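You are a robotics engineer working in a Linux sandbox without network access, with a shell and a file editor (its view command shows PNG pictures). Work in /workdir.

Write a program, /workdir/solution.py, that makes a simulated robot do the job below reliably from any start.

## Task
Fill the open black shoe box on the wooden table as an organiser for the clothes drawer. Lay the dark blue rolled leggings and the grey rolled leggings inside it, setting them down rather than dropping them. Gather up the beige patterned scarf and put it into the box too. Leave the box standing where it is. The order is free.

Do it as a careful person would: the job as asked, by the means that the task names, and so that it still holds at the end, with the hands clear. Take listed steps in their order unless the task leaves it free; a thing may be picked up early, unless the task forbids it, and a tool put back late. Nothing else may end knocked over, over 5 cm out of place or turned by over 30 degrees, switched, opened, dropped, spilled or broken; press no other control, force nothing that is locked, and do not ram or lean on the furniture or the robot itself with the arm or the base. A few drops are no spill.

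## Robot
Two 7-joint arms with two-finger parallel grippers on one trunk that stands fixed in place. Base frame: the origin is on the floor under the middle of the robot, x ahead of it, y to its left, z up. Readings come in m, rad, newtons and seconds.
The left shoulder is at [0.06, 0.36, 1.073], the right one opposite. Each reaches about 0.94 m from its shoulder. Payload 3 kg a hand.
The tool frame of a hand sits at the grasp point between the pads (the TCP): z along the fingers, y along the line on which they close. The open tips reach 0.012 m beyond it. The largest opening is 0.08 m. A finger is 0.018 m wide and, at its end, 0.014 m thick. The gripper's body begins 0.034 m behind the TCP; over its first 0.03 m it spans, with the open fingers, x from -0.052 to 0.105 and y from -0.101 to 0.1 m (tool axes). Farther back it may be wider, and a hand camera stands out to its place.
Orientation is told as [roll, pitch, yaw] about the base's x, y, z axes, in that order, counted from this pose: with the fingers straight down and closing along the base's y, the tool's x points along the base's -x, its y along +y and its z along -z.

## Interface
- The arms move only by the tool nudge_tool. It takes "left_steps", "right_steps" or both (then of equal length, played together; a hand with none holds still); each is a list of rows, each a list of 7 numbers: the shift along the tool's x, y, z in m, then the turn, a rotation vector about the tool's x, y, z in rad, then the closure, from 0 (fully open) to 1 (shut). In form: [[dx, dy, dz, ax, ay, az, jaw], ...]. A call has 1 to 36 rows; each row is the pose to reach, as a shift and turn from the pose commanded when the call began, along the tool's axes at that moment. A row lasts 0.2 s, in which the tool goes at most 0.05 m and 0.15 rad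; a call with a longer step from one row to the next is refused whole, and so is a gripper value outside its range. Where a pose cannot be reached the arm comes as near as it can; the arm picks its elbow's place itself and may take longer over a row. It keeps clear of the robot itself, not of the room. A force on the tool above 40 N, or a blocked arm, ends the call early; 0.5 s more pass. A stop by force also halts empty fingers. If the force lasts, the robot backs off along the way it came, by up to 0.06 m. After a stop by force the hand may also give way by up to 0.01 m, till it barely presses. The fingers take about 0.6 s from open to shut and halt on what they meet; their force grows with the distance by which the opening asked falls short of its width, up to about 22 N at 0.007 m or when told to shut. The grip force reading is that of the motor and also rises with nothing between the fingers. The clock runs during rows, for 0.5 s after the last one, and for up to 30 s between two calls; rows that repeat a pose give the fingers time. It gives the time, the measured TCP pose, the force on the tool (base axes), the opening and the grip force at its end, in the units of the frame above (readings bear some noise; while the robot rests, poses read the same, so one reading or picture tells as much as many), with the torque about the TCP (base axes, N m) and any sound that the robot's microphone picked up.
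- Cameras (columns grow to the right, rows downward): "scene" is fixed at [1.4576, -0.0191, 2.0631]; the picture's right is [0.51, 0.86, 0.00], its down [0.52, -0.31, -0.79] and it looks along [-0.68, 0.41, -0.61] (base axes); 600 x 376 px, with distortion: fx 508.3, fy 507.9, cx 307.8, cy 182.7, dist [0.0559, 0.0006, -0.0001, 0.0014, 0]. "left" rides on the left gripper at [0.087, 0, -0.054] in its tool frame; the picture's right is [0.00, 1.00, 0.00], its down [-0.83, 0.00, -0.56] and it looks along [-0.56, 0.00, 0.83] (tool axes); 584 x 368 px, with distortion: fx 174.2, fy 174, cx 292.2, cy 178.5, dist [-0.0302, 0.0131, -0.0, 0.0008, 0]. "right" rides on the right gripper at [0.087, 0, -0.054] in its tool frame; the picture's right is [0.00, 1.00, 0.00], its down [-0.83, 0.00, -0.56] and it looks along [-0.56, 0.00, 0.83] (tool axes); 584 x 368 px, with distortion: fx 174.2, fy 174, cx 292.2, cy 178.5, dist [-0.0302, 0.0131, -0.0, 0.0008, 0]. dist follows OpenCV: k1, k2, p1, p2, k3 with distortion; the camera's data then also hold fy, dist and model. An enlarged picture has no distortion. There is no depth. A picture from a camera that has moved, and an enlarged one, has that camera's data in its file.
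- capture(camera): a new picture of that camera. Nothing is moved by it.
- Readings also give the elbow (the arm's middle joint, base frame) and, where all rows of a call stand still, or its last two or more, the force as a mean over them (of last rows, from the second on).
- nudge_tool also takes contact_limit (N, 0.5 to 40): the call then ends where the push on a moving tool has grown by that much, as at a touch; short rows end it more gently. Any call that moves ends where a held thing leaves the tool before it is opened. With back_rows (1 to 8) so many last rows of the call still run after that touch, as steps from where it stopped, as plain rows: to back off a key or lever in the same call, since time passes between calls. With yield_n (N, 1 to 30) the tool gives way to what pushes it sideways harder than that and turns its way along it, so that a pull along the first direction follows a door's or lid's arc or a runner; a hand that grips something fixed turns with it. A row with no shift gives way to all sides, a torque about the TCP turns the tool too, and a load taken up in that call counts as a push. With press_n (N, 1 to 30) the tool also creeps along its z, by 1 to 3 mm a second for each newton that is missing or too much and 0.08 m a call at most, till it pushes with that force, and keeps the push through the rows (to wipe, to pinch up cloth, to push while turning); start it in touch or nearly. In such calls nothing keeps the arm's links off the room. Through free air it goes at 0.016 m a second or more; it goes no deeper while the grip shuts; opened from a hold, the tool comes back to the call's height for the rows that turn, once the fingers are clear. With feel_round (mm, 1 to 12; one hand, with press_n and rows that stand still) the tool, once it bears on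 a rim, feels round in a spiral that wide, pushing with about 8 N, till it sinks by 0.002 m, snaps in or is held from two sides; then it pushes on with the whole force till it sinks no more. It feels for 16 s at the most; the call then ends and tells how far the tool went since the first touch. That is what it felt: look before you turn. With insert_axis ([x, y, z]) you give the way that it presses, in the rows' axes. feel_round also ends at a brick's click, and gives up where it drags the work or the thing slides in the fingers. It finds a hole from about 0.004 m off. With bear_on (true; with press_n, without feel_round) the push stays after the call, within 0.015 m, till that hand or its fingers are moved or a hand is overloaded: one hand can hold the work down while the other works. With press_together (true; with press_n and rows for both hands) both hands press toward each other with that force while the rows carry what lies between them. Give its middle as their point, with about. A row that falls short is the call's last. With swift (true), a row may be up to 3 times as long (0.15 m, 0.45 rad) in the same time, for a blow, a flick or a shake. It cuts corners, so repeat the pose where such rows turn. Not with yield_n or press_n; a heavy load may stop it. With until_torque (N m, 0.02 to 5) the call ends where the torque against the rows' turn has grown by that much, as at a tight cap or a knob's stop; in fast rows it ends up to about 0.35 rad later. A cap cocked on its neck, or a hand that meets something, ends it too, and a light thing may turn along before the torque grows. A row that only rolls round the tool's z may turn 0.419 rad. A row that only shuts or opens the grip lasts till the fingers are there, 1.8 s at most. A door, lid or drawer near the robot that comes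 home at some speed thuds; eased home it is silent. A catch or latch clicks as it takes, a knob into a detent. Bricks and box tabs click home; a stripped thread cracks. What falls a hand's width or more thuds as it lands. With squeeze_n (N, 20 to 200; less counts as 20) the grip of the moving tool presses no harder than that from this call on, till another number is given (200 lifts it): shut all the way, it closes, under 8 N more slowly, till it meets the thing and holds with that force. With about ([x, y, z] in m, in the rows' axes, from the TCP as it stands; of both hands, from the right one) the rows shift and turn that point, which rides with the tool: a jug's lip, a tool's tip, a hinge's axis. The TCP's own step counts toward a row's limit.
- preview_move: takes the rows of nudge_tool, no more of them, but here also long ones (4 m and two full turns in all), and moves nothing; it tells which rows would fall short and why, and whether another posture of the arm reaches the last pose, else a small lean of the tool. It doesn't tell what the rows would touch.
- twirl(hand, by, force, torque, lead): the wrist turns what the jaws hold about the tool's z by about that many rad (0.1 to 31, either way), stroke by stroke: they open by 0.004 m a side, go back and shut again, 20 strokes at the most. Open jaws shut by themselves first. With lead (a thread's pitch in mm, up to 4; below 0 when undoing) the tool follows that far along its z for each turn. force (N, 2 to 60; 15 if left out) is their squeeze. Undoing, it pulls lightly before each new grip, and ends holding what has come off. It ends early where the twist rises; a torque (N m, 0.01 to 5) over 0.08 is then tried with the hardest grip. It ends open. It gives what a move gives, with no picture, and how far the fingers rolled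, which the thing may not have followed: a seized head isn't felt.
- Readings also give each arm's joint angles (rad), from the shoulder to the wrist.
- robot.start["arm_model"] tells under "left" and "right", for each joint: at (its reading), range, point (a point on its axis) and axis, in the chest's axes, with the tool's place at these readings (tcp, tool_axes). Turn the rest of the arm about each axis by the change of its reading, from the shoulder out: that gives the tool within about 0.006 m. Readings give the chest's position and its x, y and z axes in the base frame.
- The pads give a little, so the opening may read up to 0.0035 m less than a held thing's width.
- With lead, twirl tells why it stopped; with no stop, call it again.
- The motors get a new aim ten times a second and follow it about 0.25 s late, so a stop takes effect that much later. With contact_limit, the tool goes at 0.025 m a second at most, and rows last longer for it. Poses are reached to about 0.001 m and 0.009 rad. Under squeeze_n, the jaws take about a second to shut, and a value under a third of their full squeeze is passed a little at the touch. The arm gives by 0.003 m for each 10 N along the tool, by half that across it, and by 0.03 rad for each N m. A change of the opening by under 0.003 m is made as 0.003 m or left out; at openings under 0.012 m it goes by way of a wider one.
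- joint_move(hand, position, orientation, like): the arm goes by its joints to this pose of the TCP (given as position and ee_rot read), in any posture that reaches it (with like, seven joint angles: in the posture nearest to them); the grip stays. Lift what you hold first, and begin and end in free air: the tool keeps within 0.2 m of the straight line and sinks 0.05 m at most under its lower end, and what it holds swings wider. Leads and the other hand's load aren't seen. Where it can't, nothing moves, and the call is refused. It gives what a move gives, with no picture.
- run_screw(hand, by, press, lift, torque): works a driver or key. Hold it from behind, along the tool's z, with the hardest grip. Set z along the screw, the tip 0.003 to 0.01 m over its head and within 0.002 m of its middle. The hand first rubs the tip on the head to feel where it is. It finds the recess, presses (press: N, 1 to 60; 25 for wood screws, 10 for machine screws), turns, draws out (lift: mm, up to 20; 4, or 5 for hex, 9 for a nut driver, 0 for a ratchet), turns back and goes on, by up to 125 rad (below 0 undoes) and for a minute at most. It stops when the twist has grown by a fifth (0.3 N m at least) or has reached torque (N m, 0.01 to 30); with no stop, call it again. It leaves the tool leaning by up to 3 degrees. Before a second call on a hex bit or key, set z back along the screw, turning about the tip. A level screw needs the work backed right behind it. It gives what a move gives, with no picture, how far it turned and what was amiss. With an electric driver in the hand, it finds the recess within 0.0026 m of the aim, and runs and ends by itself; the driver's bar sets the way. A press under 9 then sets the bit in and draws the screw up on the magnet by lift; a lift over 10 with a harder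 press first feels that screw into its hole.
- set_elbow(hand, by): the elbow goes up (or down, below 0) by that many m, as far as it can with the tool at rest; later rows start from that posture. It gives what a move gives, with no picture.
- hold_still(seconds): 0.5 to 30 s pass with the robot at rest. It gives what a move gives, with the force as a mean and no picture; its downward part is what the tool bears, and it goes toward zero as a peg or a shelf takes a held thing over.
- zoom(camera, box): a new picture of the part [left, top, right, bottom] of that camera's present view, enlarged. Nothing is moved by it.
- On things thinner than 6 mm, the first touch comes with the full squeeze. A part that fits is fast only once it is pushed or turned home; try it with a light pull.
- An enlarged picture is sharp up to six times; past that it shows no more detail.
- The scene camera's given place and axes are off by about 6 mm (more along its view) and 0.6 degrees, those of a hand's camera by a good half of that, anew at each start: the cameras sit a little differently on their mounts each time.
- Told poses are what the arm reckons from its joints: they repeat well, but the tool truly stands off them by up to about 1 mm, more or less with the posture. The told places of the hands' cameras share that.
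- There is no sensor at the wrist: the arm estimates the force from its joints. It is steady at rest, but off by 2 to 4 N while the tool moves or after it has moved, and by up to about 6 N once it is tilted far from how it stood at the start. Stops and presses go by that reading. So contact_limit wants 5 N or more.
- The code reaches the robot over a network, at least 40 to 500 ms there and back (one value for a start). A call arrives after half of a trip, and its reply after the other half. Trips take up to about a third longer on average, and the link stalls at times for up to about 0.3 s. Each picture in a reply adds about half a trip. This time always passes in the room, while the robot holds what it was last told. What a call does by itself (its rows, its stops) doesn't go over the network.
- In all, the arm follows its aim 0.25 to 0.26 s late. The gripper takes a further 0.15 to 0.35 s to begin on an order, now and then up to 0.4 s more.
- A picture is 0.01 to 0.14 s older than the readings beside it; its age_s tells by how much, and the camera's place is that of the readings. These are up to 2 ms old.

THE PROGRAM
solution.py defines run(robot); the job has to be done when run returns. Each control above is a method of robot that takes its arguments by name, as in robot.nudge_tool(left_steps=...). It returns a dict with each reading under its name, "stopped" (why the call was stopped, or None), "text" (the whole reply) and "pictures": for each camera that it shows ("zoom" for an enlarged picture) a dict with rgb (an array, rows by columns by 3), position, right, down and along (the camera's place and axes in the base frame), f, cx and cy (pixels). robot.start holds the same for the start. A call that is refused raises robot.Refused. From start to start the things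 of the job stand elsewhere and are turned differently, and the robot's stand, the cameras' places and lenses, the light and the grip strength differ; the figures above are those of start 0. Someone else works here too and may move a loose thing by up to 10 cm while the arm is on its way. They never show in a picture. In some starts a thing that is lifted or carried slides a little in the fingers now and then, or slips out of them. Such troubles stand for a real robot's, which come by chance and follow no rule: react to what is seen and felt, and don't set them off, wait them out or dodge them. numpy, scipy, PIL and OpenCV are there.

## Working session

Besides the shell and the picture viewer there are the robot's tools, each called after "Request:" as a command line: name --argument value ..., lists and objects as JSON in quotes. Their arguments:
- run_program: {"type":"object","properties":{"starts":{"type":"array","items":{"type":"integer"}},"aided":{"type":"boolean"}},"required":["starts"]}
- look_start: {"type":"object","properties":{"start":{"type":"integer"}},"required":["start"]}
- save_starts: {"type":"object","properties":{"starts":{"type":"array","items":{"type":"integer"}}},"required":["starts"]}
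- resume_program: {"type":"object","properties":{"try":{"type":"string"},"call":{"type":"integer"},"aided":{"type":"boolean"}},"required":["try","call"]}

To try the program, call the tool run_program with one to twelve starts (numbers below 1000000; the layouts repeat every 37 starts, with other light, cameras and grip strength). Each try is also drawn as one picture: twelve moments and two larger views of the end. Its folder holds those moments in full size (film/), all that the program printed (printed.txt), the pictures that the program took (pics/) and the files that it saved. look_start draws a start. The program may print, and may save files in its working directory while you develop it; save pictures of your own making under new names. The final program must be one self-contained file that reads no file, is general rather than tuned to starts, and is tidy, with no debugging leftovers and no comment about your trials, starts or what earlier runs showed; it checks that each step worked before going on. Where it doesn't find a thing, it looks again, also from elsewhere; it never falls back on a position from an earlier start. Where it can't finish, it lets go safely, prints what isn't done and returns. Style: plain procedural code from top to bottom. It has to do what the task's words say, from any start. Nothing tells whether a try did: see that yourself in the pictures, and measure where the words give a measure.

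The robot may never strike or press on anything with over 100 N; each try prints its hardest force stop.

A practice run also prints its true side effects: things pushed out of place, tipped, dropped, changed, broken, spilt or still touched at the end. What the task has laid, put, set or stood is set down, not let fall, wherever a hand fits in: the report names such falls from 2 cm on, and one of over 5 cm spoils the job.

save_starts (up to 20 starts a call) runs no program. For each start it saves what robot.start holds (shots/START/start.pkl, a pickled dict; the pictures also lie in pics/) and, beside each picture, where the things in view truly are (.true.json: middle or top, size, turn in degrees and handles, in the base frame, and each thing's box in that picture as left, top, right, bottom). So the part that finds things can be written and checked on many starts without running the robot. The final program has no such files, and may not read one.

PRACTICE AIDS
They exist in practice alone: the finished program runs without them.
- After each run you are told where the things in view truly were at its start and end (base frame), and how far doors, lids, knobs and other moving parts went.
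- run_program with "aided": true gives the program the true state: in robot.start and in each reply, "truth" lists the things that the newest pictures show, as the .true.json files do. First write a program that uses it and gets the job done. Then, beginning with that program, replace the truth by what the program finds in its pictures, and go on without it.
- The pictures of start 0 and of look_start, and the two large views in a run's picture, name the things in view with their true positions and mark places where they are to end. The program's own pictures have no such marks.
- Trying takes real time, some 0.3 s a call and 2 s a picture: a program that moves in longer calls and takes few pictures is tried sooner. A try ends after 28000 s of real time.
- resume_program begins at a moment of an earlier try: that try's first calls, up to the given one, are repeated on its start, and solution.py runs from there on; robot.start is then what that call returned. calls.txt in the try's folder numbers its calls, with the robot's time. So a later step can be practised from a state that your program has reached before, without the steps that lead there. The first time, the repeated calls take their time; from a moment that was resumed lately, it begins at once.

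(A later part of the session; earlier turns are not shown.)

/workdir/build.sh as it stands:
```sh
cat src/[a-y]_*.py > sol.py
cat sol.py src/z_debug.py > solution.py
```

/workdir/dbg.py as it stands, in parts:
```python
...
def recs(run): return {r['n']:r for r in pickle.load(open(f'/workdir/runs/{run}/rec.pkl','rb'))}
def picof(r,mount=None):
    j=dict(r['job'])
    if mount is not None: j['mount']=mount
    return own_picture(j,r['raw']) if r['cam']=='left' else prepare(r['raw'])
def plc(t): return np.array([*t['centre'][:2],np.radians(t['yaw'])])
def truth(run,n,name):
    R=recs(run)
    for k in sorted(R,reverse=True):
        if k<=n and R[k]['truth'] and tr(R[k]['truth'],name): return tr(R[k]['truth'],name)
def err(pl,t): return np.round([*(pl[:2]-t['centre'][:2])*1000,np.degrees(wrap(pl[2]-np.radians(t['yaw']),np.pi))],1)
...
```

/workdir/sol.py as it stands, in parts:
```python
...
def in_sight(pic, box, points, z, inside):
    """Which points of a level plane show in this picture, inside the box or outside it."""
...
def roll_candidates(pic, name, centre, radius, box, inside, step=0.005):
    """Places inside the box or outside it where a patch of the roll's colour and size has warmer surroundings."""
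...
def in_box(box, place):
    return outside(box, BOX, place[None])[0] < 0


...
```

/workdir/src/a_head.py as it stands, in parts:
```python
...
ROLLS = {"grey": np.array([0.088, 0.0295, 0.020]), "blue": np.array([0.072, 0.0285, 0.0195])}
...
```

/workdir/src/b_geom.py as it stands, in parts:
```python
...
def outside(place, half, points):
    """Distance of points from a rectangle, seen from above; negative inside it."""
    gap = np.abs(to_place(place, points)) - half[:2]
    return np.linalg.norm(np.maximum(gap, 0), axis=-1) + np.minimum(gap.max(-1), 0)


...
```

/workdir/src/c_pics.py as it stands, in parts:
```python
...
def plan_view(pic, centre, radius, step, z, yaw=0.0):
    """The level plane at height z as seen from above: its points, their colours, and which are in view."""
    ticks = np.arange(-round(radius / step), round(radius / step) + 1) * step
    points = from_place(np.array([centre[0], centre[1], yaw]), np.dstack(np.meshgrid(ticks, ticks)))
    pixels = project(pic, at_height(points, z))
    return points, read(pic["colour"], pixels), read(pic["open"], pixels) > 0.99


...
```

```bash
cd /workdir; cat runs/006_start19/log.txt | cut -c1-230 | sed -n 20,130p
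```

```text
#10 t11.6    roll_candidates blue -> ()  
#10 t11.6    roll_candidates grey -> ((0.894 [0.005 1.113 0.698]) (0.567 [0.010 1.119 0.175]) (0.533 [0.004 1.110 1.222]))  
#11 t11.6    fit_roll grey -> ([0.027 1.114 0.837 0.678 -0.000] 1.000)  
#11 t11.6    roll_candidates blue -> ((0.975 [0.115 0.904 1.222]) (0.703 [0.114 0.905 0.698]) (0.596 [0.114 0.904 1.745]))  
#12 t11.6    fit_roll blue -> ([0.117 0.907 0.820 1.161 0.011] 1.000)  
#12 t11.6    take_stock -> None {grey:[0.027 1.114 0.678] blue:[0.117 0.907 1.161]} 
#12 t11.6 >> pick_roll grey
#13 t16.4     nudge_tool  [0.0406, 1.1247, 0.9656] [-0.002, 0.171, 0.677] w 0.0799 g 0.0 F [-1.3, -0.3, 1.7] q7 -0.878 
#13 t16.4       TRUE iron heat dial [0.039, 1.538, 0.887]   None
#13 t16.4       TRUE iron [0.028, 1.527, 0.884] 45.0 0 [0.808, 0.959]
#13 t16.4       TRUE silicone iron rest [0.028, 1.527, 0.804] -135.0 0 [0.8, 0.808]
#14 t16.4    roll_candidates grey -> ((1.013 [0.017 1.125 0.698]) (0.526 [0.015 1.122 0.175]) (0.481 [0.015 1.124 1.222]))  
#14 t16.4    fit_roll grey -> ([0.017 1.123 0.820 0.678 0.006] 1.000)  
#14 t16.4    fit_roll grey -> ([0.017 1.123 0.820 0.678 0.006] 1.000)  
#14 t16.4    box_stands -> True  
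#15 t18.1     nudge_tool  [0.0391, 1.1406, 0.9663] [0.0, 0.005, 0.677] w 0.0799 g 0.1 F [-2.0, -2.3, 0.9] q7 -0.92 
#16 t18.1    roll_candidates grey -> ((1.014 [0.014 1.127 0.698]) (0.521 [0.021 1.129 0.175]) (0.488 [0.024 1.126 1.222]))  
#16 t18.1    fit_roll grey -> ([0.017 1.124 0.821 0.679 0.005] 1.000)  
#16 t18.1    fit_roll grey -> ([0.017 1.124 0.821 0.679 0.005] 1.000)  
#16 t18.1    box_stands -> True  
#16 t18.1    approach_roll grey -> True  
#17 t19.5     nudge_tool  [0.0388, 1.1406, 0.966] [0.003, -0.002, 0.677] w 0.0799 g 0.1 F [-1.9, -1.9, 0.3] q7 -0.922 
#18 t20.7     nudge_tool  [0.039, 1.1415, 0.9364] [0.003, -0.002, 0.677] w 0.0799 g 0.0 F [0.3, -1.0, -0.9] q7 -0.922 
#19 t26.0     nudge_tool {'contact_limit': 7} [0.0393, 1.1411, 0.8194] [-0.007, -0.002, 0.684] w 0.0799 g 0.1 F [-0.4, 1.2, -0.9] q7 -0.922 
#20 t27.9     nudge_tool  [0.0393, 1.1409, 0.8194] [-0.009, -0.002, 0.682] w 0.0475 g 21.2 F [0.1, 1.1, -1.2] q7 -0.923 
#21 t27.9    fit_roll grey -> ([0.018 1.123 0.819 0.682 -0.002] 0.000)  
#21 t27.9    fit_roll grey -> ([0.035 1.137 0.819 0.682 -0.002] 0.000)  
#21 t27.9    fit_roll grey -> ([0.000 1.109 0.819 0.682 -0.002] 0.000)  
#21 t27.9    fit_roll grey -> ([0.018 1.123 0.819 0.682 0.348] 0.000)  
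#21 t27.9    fit_roll grey -> ([0.018 1.123 0.819 0.682 -0.352] 0.000)  
#21 t27.9    fit_roll grey -> ([0.052 1.152 0.819 0.682 -0.002] 0.000)  
#21 t27.9    fit_roll grey -> ([-0.018 1.096 0.824 0.679 -0.000] 1.000)  
#21 t27.9    measure_held -> True [0.073 0.001 -0.005 -0.003 0.002] [-0.018 1.096 0.824 0.679 -0.000]
#21 t27.9    plan_set_down grey -> None  
#22 t29.7     nudge_tool  [0.0393, 1.141, 0.8195] [-0.009, -0.002, 0.682] w 0.0797 g 0.1 F [0.1, 1.2, -1.0] q7 -0.923 
#23 t31.5     nudge_tool  [0.0398, 1.1406, 0.966] [0.002, -0.002, 0.682] w 0.0797 g 0.1 F [-3.2, 1.3, -0.9] q7 -0.922 
#23 t31.5    pick_roll grey -> False  
#24 t34.9     nudge_tool  [0.2855, 0.8491, 1.2786] [0.005, 0.349, 1.141] w 0.0797 g 0.2 F [-1.9, 1.6, -0.5] q7 0.005 
#26 t34.9    fit_box -> ([0.366 1.028 2.832] 0.954)  
#26 t34.9    survey -> ({pic} {pic}) [0.366 1.028 2.832] 
#26 t34.9    roll_candidates grey -> ()  
#26 t34.9    roll_candidates blue -> ()  
#26 t34.9    roll_candidates grey -> ((0.922 [0.003 1.117 0.698]) (0.575 [0.011 1.119 0.175]) (0.529 [0.006 1.115 1.222]))  
#27 t34.9    fit_roll grey -> ([0.027 1.114 0.837 0.679 -0.000] 1.000)  
#27 t34.9    roll_candidates blue -> ((0.966 [0.116 0.904 1.222]) (0.703 [0.115 0.905 0.698]) (0.598 [0.115 0.904 1.745]))  
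#28 t34.9    fit_roll blue -> ([0.117 0.906 0.819 1.161 0.011] 1.000)  
#28 t34.9    take_stock -> None {grey:[0.027 1.114 0.679] blue:[0.117 0.906 1.161]} 
#28 t34.9 >> pick_roll grey
#29 t39.8     nudge_tool  [0.0382, 1.1232, 0.9651] [-0.002, 0.173, 0.683] w 0.0797 g 0.0 F [-1.2, -1.2, 1.2] q7 -0.869 
#30 t39.8    roll_candidates grey -> ((1.013 [0.017 1.125 0.698]) (0.522 [0.015 1.122 0.175]) (0.484 [0.014 1.123 1.222]))  
#30 t39.8    fit_roll grey -> ([0.017 1.123 0.821 0.680 0.004] 1.000)  
#30 t39.8    fit_roll grey -> ([0.017 1.123 0.821 0.679 0.005] 1.000)  
#30 t39.8    box_stands -> True  
#31 t41.5     nudge_tool  [0.0391, 1.14, 0.9667] [0.0, 0.002, 0.682] w 0.0797 g 0.1 F [-1.1, 0.1, 1.4] q7 -0.909 
#32 t41.5    roll_candidates grey -> ((1.014 [0.014 1.127 0.698]) (0.522 [0.017 1.123 0.175]) (0.488 [0.017 1.123 1.222]))  
#32 t41.5    fit_roll grey -> ([0.017 1.123 0.821 0.680 0.006] 1.000)  
#32 t41.5    fit_roll grey -> ([0.017 1.123 0.821 0.679 0.006] 1.000)  
#32 t41.5    box_stands -> True  
#32 t41.5    approach_roll grey -> True  
#33 t42.9     nudge_tool  [0.0381, 1.1399, 0.965] [0.0, 0.002, 0.672] w 0.0797 g 0.0 F [-1.0, -0.1, 1.5] q7 -0.92 
#34 t44.1     nudge_tool  [0.0393, 1.1404, 0.9357] [0.0, 0.001, 0.681] w 0.0797 g 0.1 F [0.2, -0.4, -0.3] q7 -0.911 
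#35 t49.3     nudge_tool {'contact_limit': 7} [0.0388, 1.1405, 0.8206] [0.0, 0.001, 0.681] w 0.0797 g 0.0 F [-2.1, -1.5, -0.1] q7 -0.913 
#36 t51.2     nudge_tool  [0.0388, 1.1406, 0.8208] [0.002, -0.003, 0.68] w 0.0483 g 20.6 F [-2.0, -2.2, 0.2] q7 -0.916 
#37 t51.2    fit_roll grey -> ([0.017 1.123 0.821 0.680 -0.003] 0.000)  
#37 t51.2    fit_roll grey -> ([0.026 1.131 0.823 0.677 -0.007] 1.000)  
#37 t51.2    measure_held -> True [0.016 0.000 -0.003 -0.003 -0.004] [0.026 1.131 0.823 0.677 -0.007]
#37 t51.2    plan_set_down grey -> ([0.401 1.001 0.828] -1.877 0.131)  
#38 t53.5     nudge_tool  [0.0386, 1.1405, 0.9667] [0.003, -0.005, 0.68] w 0.0483 g 20.9 F [-1.8, 0.7, -2.5] q7 -0.906 
#38 t53.5       TRUE grey [0.016, 1.122, 0.966] 39.0 1 [0.945, 0.986]
#38 t53.5    pick_roll grey -> True  
#38 t53.5 >> set_down_roll
#38 t53.5    plan_set_down grey -> ([0.401 1.001 0.828] -1.877 0.131)  
#39 t60.4     nudge_tool  [0.4009, 1.0013, 0.9649] [0.002, 0.131, -1.871] w 0.0483 g 19.8 F [-0.2, -0.1, -0.9] q7 -2.723 
#39 t60.4       TRUE grey [0.409, 1.029, 0.968] -107.0 8 [0.936, 1.0]
#40 t60.4    fit_roll grey -> ([0.406 1.016 0.970 -1.874 0.127] 0.000)  
#40 t60.4    fit_roll grey -> ([0.404 1.008 0.969 -1.873 0.116] 0.815)  
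#40 t60.4    fit_roll grey -> ([0.412 1.037 0.972 -1.874 0.127] 0.000)  
#40 t60.4    fit_roll grey -> ([0.406 1.016 0.970 -1.874 0.477] 0.000)  
#40 t60.4    fit_roll grey -> ([0.406 1.016 0.970 -1.874 -0.223] 0.000)  
#40 t60.4    fit_roll grey -> ([0.393 0.973 0.964 -1.874 0.127] 0.000)  
#40 t60.4    fit_roll grey -> ([0.419 1.059 0.975 -1.874 0.127] 0.000)  
#40 t60.4    measure_held -> True [0.008 0.001 -0.003 -0.002 -0.015] [0.404 1.008 0.969 -1.873 0.116]
#40 t60.4    fit_box -> ([0.366 1.028 2.829] 0.942)  
#40 t60.4    check_over_box -> None [0.366 1.028 2.829] 
#40 t60.4    plan_set_down grey -> ([0.403 1.008 0.833] -1.881 0.218)  
#41 t61.9     nudge_tool  [0.4019, 1.0079, 0.9711] [0.002, 0.218, -1.887] w 0.0483 g 20.0 F [-0.8, -0.1, 1.3] q7 -2.712 
#41 t61.9       TRUE grey [0.411, 1.036, 0.976] -108.0 13 [0.937, 1.015]
#42 t66.8     nudge_tool {'contact_limit': 7} [0.4028, 1.0081, 0.8768] [-0.004, 0.227, -1.883] w 0.0483 g 20.6 F [0.2, 1.3, -0.7] q7 -2.63 stopped in row 4 (left hand): the force on the tool changed by as much as was asked; the co
#42 t66.8       TRUE box [0.368, 1.034, 0.858] -17.0 0 [0.8, 0.916]
#42 t66.8       TRUE grey [0.41, 1.032, 0.891] -107.0 31 [0.827, 0.956]
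#42 t66.8       TRUE iron cord [0.466, 1.429, 0.81]   0.94
#43 t66.8    fit_roll grey -> ([0.406 1.015 0.882 -1.885 0.212] 0.000)  
#43 t66.8    fit_roll grey -> ([0.399 0.994 0.877 -1.885 0.212] 0.000)  
#43 t66.8    fit_roll grey -> ([0.412 1.035 0.887 -1.885 0.212] 0.000)  
#43 t66.8    fit_roll grey -> ([0.406 1.015 0.882 -1.885 0.562] 0.000)  
#43 t66.8    fit_roll grey -> ([0.406 1.015 0.882 -1.885 -0.138] 0.000)  
#43 t66.8    fit_roll grey -> ([0.392 0.973 0.873 -1.885 0.212] 0.000)  
#43 t66.8    fit_roll grey -> ([0.419 1.057 0.891 -1.885 0.212] 0.000)  
#43 t66.8    measure_held -> False [0.008 0.001 -0.003 -0.002 -0.015] [0.406 1.015 0.882 -1.885 0.212]
#44 t68.7     nudge_tool  [0.4031, 1.0083, 0.9706] [0.002, 0.202, -1.885] w 0.0483 g 20.4 F [-1.8, 0.2, -0.6] q7 -2.71 
#44 t68.7       TRUE grey [0.41, 1.033, 0.985] -107.0 30 [0.922, 1.047]
#45 t68.7    fit_roll grey -> ([0.406 1.015 0.976 -1.887 0.187] 0.000)  
#45 t68.7    fit_roll grey -> ([0.399 0.995 0.972 -1.887 0.187] 0.000)  
#45 t68.7    fit_roll grey -> ([0.413 1.036 0.980 -1.887 0.187] 0.000)  
#45 t68.7    fit_roll grey -> ([0.406 1.015 0.976 -1.887 0.537] 0.000)  
#45 t68.7    fit_roll grey -> ([0.406 1.015 0.976 -1.887 -0.163] 0.000)  
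#45 t68.7    fit_roll grey -> ([0.392 0.973 0.967 -1.887 0.187] 0.000)  
#45 t68.7    fit_roll grey -> ([0.420 1.057 0.984 -1.887 0.187] 0.000)  
#45 t68.7    measure_held -> False [0.008 0.001 -0.003 -0.002 -0.015] [0.406 1.015 0.976 -1.887 0.187]
#45 t68.7    fit_box -> ([0.366 1.030 2.855] 0.000)  
#46 t72.2     nudge_tool  [0.4343, 0.9142, 1.07] [0.001, 0.274, -0.375] w 0.0481 g 19.9 F [-1.9, 0.9, -1.5] q7 -1.129 
```

```bash
cd /workdir; sh build.sh; ls -la runs/*/rec.pkl | awk '{print $5, $9}'; cat lib.py; cat > t14.py <<'E'
from dbg import *
import os
for run in [f.split('/')[-2] for f in sorted(glob.glob('runs/006_*/rec.pkl'))]:
    R=recs(run)
    for n,r in R.items():
        j=r['job']
        if r['kind']=='capture' and r['cam']=='left' and j.get('held') is None and j.get('load') is None and j['position'][2]>1.1 and j['box'] is not None:
            pic=picof(r); sc=truth(run,n,'scarf')
            if in_box(j['box'],np.array(sc['centre'])): continue
            for name in ROLLS:
                t=truth(run,n,name); pl=plc(t)
                if in_box(j['box'],pl):
                    p,c,s=plan_view(pic,pl,0.1,0.004,0.835,pl[2]); m=(outside(pl,ROLLS[name]-0.012,p)<0)&in_sight(pic,j['box'],p,0.835,True)&s
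                    fl=(outside(pl,ROLLS[name]+0.012,p)>0)&in_sight(pic,j['box'],p,0.835,True)&s
                    ca=roll_candidates(pic,name,j['box'],0.16,j['box'],True)
                    print(run[9:],n,name,m.sum(),np.round(np.median(c[m],0),2) if m.sum() else '',np.round(np.median(c[fl],0),2),[(round(a,2),err(b,t).tolist()) for a,b in ca[:1]])
E
python t14.py
```

```text
35795309 runs/006_start1/rec.pkl
17554320 runs/006_start12/rec.pkl
18847494 runs/006_start16/rec.pkl
31905756 runs/006_start19/rec.pkl
22099376 runs/006_start2/rec.pkl
20786614 runs/006_start22/rec.pkl
25998138 runs/006_start25/rec.pkl
17554628 runs/006_start4/rec.pkl
37088195 runs/006_start7/rec.pkl
import pickle,glob,json,numpy as np,cv2
def runs(tag='005'):
    return {int(f.split('start')[1].split('/')[0]):pickle.load(open(f,'rb')) for f in sorted(glob.glob(f'/workdir/runs/{tag}_start*/data.pkl'))}
def tr(T,n):
    for t in T:
        k={'shoe box':'box','patterned scarf':'scarf'}.get(t['name'])
        if t['name']=='rolled leggings': k='blue' if t['size'][0]<0.16 else 'grey'
        if k==n: return t
def sheet(ims,cols,scale,out='/workdir/pics/a.png',labels=None):
    ims=[cv2.resize(np.ascontiguousarray(i),None,fx=scale,fy=scale,interpolation=cv2.INTER_AREA if scale<1 else cv2.INTER_NEAREST) for i in ims]
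    h=max(i.shape[0] for i in ims);w=max(i.shape[1] for i in ims)
    W=np.zeros((h*((len(ims)+cols-1)//cols),w*cols,3),'u1')
    for k,i in enumerate(ims):
        if i.ndim==2: i=np.dstack([i]*3)
        i=i.copy()
        if labels: cv2.putText(i,str(labels[k]),(3,14),0,0.5,(255,0,0),1)
        W[k//cols*h:k//cols*h+i.shape[0],k%cols*w:k%cols*w+i.shape[1]]=i
    cv2.imwrite(out,W[:,:,::-1])
def shots():
    o={}
    for s in range(40):
        d=pickle.load(open(f'/workdir/shots/{s}/start.pkl','rb')); o[s]=(d['pictures'],json.load(open(f'/workdir/shots/{s}/pics/000_scene.true.json'))['things'])
    return o
1 31 grey 339 [-0.88 -0.59 -0.07] [-1.17  0.1   0.02] [(0.93, [-3.3, -2.7, -3.0])]
1 38 grey 339 [-0.85 -0.58 -0.07] [-1.12  0.08  0.02] [(0.94, [-3.8, -2.5, -3.0])]
1 45 grey 339 [-0.86 -0.59 -0.07] [-1.16  0.1   0.02] [(0.95, [-3.5, -2.3, -3.0])]
1 52 grey 339 [-0.9  -0.6  -0.07] [-1.19  0.11  0.02] [(0.94, [-2.9, -2.5, -3.0])]
1 59 grey 339 [-0.86 -0.59 -0.07] [-1.17  0.09  0.02] [(0.94, [-2.8, -2.0, -3.0])]
1 66 grey 339 [-0.86 -0.59 -0.07] [-1.15  0.1   0.02] [(0.94, [-2.9, -2.1, -3.0])]
1 73 grey 339 [-0.86 -0.6  -0.07] [-1.16  0.1   0.02] [(0.94, [-2.9, -1.9, -3.0])]
1 78 grey 339 [-0.87 -0.59 -0.07] [-1.16  0.1   0.02] [(0.94, [-3.0, -2.0, -3.0])]
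12 29 grey 335 [-0.89 -0.6  -0.08] [-0.96  0.09  0.01] [(0.93, [-1.6, -0.6, 5.0])]
12 48 grey 335 [-0.91 -0.6  -0.07] [-1.48  0.01 -0.01] [(0.94, [-2.2, -4.7, 5.0])]
12 48 blue 265 [-1.89 -1.08 -0.24] [-1.35  0.09 -0.01] [(0.87, [-5.0, -0.5, 6.0])]
12 51 grey 335 [-0.89 -0.59 -0.07] [-1.47  0.02 -0.  ] [(0.94, [-2.4, -4.9, 5.0])]
12 51 blue 265 [-1.8  -1.1  -0.24] [-1.31  0.09  0.  ] [(0.91, [-5.2, -0.7, 6.0])]
16 33 grey 339 [-0.85 -0.55 -0.06] [-0.78  0.15  0.03] [(0.96, [-2.5, -1.6, 1.0])]
16 52 grey 339 [-0.86 -0.54 -0.06] [-1.27  0.11  0.01] [(0.95, [-1.0, -3.5, 1.0])]
16 52 blue 272 [-1.8  -1.01 -0.24] [-1.19  0.06  0.  ] [(0.96, [-0.2, 0.1, 1.0])]
16 55 grey 339 [-0.87 -0.55 -0.07] [-1.29  0.11  0.01] [(0.96, [-2.1, -0.5, 1.0])]
16 55 blue 272 [-1.84 -1.03 -0.25] [-1.22  0.06  0.  ] [(0.97, [-1.3, 3.2, 1.0])]
2 43 grey 337 [-1.15 -0.51 -0.06] [-1.13  0.19  0.02] [(0.82, [-8.1, -0.8, 4.0])]
2 72 grey 337 [-1.09 -0.55 -0.07] [-1.66  0.11 -0.  ] [(0.89, [-5.4, 3.3, 4.0])]
2 72 blue 273 [-1.91 -1.05 -0.24] [-1.03  0.03 -0.  ] [(0.93, [-5.7, 2.0, -4.0])]
2 75 grey 337 [-1.11 -0.58 -0.07] [-1.65  0.12 -0.01] [(0.86, [-6.0, 3.8, 4.0])]
2 75 blue 273 [-1.95 -1.02 -0.24] [-1.06  0.02  0.  ] [(0.94, [-6.2, 2.5, -4.0])]
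22 29 grey 333 [-0.76 -0.62 -0.08] [-1.23  0.16  0.02] [(0.93, [-1.6, -5.5, 4.0])]
22 69 grey 333 [-0.76 -0.62 -0.08] [-1.61  0.15 -0.  ] [(0.92, [-1.8, -4.8, 4.0])]
22 69 blue 271 [-1.73 -1.13 -0.25] [-1.12  0.02 -0.01] [(0.97, [0.1, -7.2, 5.0])]
22 72 grey 333 [-0.78 -0.61 -0.08] [-1.61  0.13 -0.  ] [(0.92, [-4.0, -3.7, -6.0])]
22 72 blue 271 [-1.74 -1.12 -0.26] [-1.11  0.02 -0.  ] [(0.95, [4.0, -11.0, 5.0])]
25 29 grey 337 [-1.   -0.49 -0.06] [-1.12  0.17  0.02] [(0.85, [-3.1, -3.5, 5.0])]
25 66 grey 337 [-1.07 -0.5  -0.06] [-1.63  0.09  0.01] [(0.83, [-3.9, -1.7, 5.0])]
25 66 blue 269 [-1.96 -1.05 -0.22] [-1.15  0.12  0.01] [(0.85, [3.5, -4.8, -4.0])]
25 72 grey 337 [-1.15 -0.5  -0.06] [-1.66  0.1   0.  ] [(0.74, [-3.1, -2.6, 5.0])]
25 72 blue 269 [-2.04 -1.01 -0.24] [-1.2   0.1   0.01] [(0.73, [0.5, -8.8, -4.0])]
25 74 grey 290 [-1.17 -0.51 -0.06] [-1.75 -0.08 -0.02] [(0.65, [21.5, -23.9, -5.0])]
25 74 blue 247 [-2.   -1.04 -0.21] [-1.07 -0.06 -0.01] [(0.75, [7.5, -9.5, -4.0])]
25 76 grey 72 [-0.95 -0.53 -0.06] [-1.12  0.1   0.02] []
25 76 blue 21 [-1.7  -1.08 -0.21] [-1.   -0.52 -0.06] []
25 81 grey 337 [-1.1  -0.5  -0.06] [-1.69  0.09 -0.  ] [(0.8, [-3.1, -2.6, 5.0])]
25 81 blue 269 [-2.   -1.03 -0.23] [-1.19  0.1   0.01] [(0.77, [4.3, -5.6, -4.0])]
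4 30 grey 336 [-1.28 -0.51 -0.07] [-1.12  0.19  0.03] [(0.72, [-1.6, 0.0, 3.0])]
4 49 grey 336 [-1.36 -0.5  -0.07] [-1.46  0.05  0.01] [(0.69, [-7.4, -0.9, 3.0])]
4 49 blue 267 [-2.29 -0.94 -0.21] [-1.45  0.07  0.  ] [(0.64, [-1.6, 4.7, 4.0])]
4 52 grey 336 [-1.33 -0.5  -0.06] [-1.44  0.05  0.01] [(0.72, [-4.4, 0.3, 3.0])]
4 52 blue 267 [-2.29 -0.95 -0.22] [-1.43  0.07  0.  ] [(0.68, [-3.5, 3.1, -6.0])]
7 35 grey 349 [-1.28 -0.53 -0.07] [-1.23  0.15  0.02] [(0.7, [0.4, 0.2, -3.0])]
7 41 grey 349 [-1.15 -0.53 -0.07] [-1.08  0.14  0.02] [(0.72, [0.7, 0.8, -3.0])]
7 44 grey 323 [-0.93 -0.58 -0.08] [-0.61  0.12  0.01] [(0.77, [5.9, -15.3, 7.0])]
7 49 grey 330 [-1.26 -0.54 -0.06] [-1.05  0.13  0.03] [(0.75, [-0.2, 5.8, -3.0])]
7 79 grey 349 [-1.29 -0.53 -0.07] [-1.76  0.08  0.01] [(0.71, [0.2, 0.1, -3.0])]
7 79 blue 261 [-1.94 -1.09 -0.26] [-1.28  0.08 -0.  ] [(0.96, [-5.8, 0.1, -1.0])]
7 85 grey 349 [-1.14 -0.54 -0.07] [-1.71  0.1  -0.  ] [(0.73, [0.3, 0.5, -3.0])]
7 85 blue 261 [-1.82 -1.1  -0.26] [-1.1   0.08 -0.01] [(0.97, [-0.8, 1.3, -1.0])]
7 88 grey 323 [-0.93 -0.57 -0.08] [-1.86 -1.07 -0.25] [(0.78, [3.8, -10.9, 7.0])]
7 88 blue 229 [-1.69 -1.11 -0.26] [-1.1  -0.54 -0.08] [(0.92, [-5.7, 0.5, -1.0])]
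7 93 grey 330 [-1.28 -0.54 -0.06] [-1.76  0.03 -0.  ] [(0.75, [-0.6, 5.5, -3.0])]
7 93 blue 261 [-1.91 -1.09 -0.24] [-1.16  0.09  0.  ] [(0.97, [-0.8, 1.3, -1.0])]
7 98 grey 349 [-1.26 -0.53 -0.07] [-1.76  0.07  0.01] [(0.72, [0.3, 0.5, -3.0])]
7 98 blue 261 [-1.93 -1.08 -0.25] [-1.25  0.11 -0.  ] [(0.97, [-0.8, 1.3, -1.0])]
```

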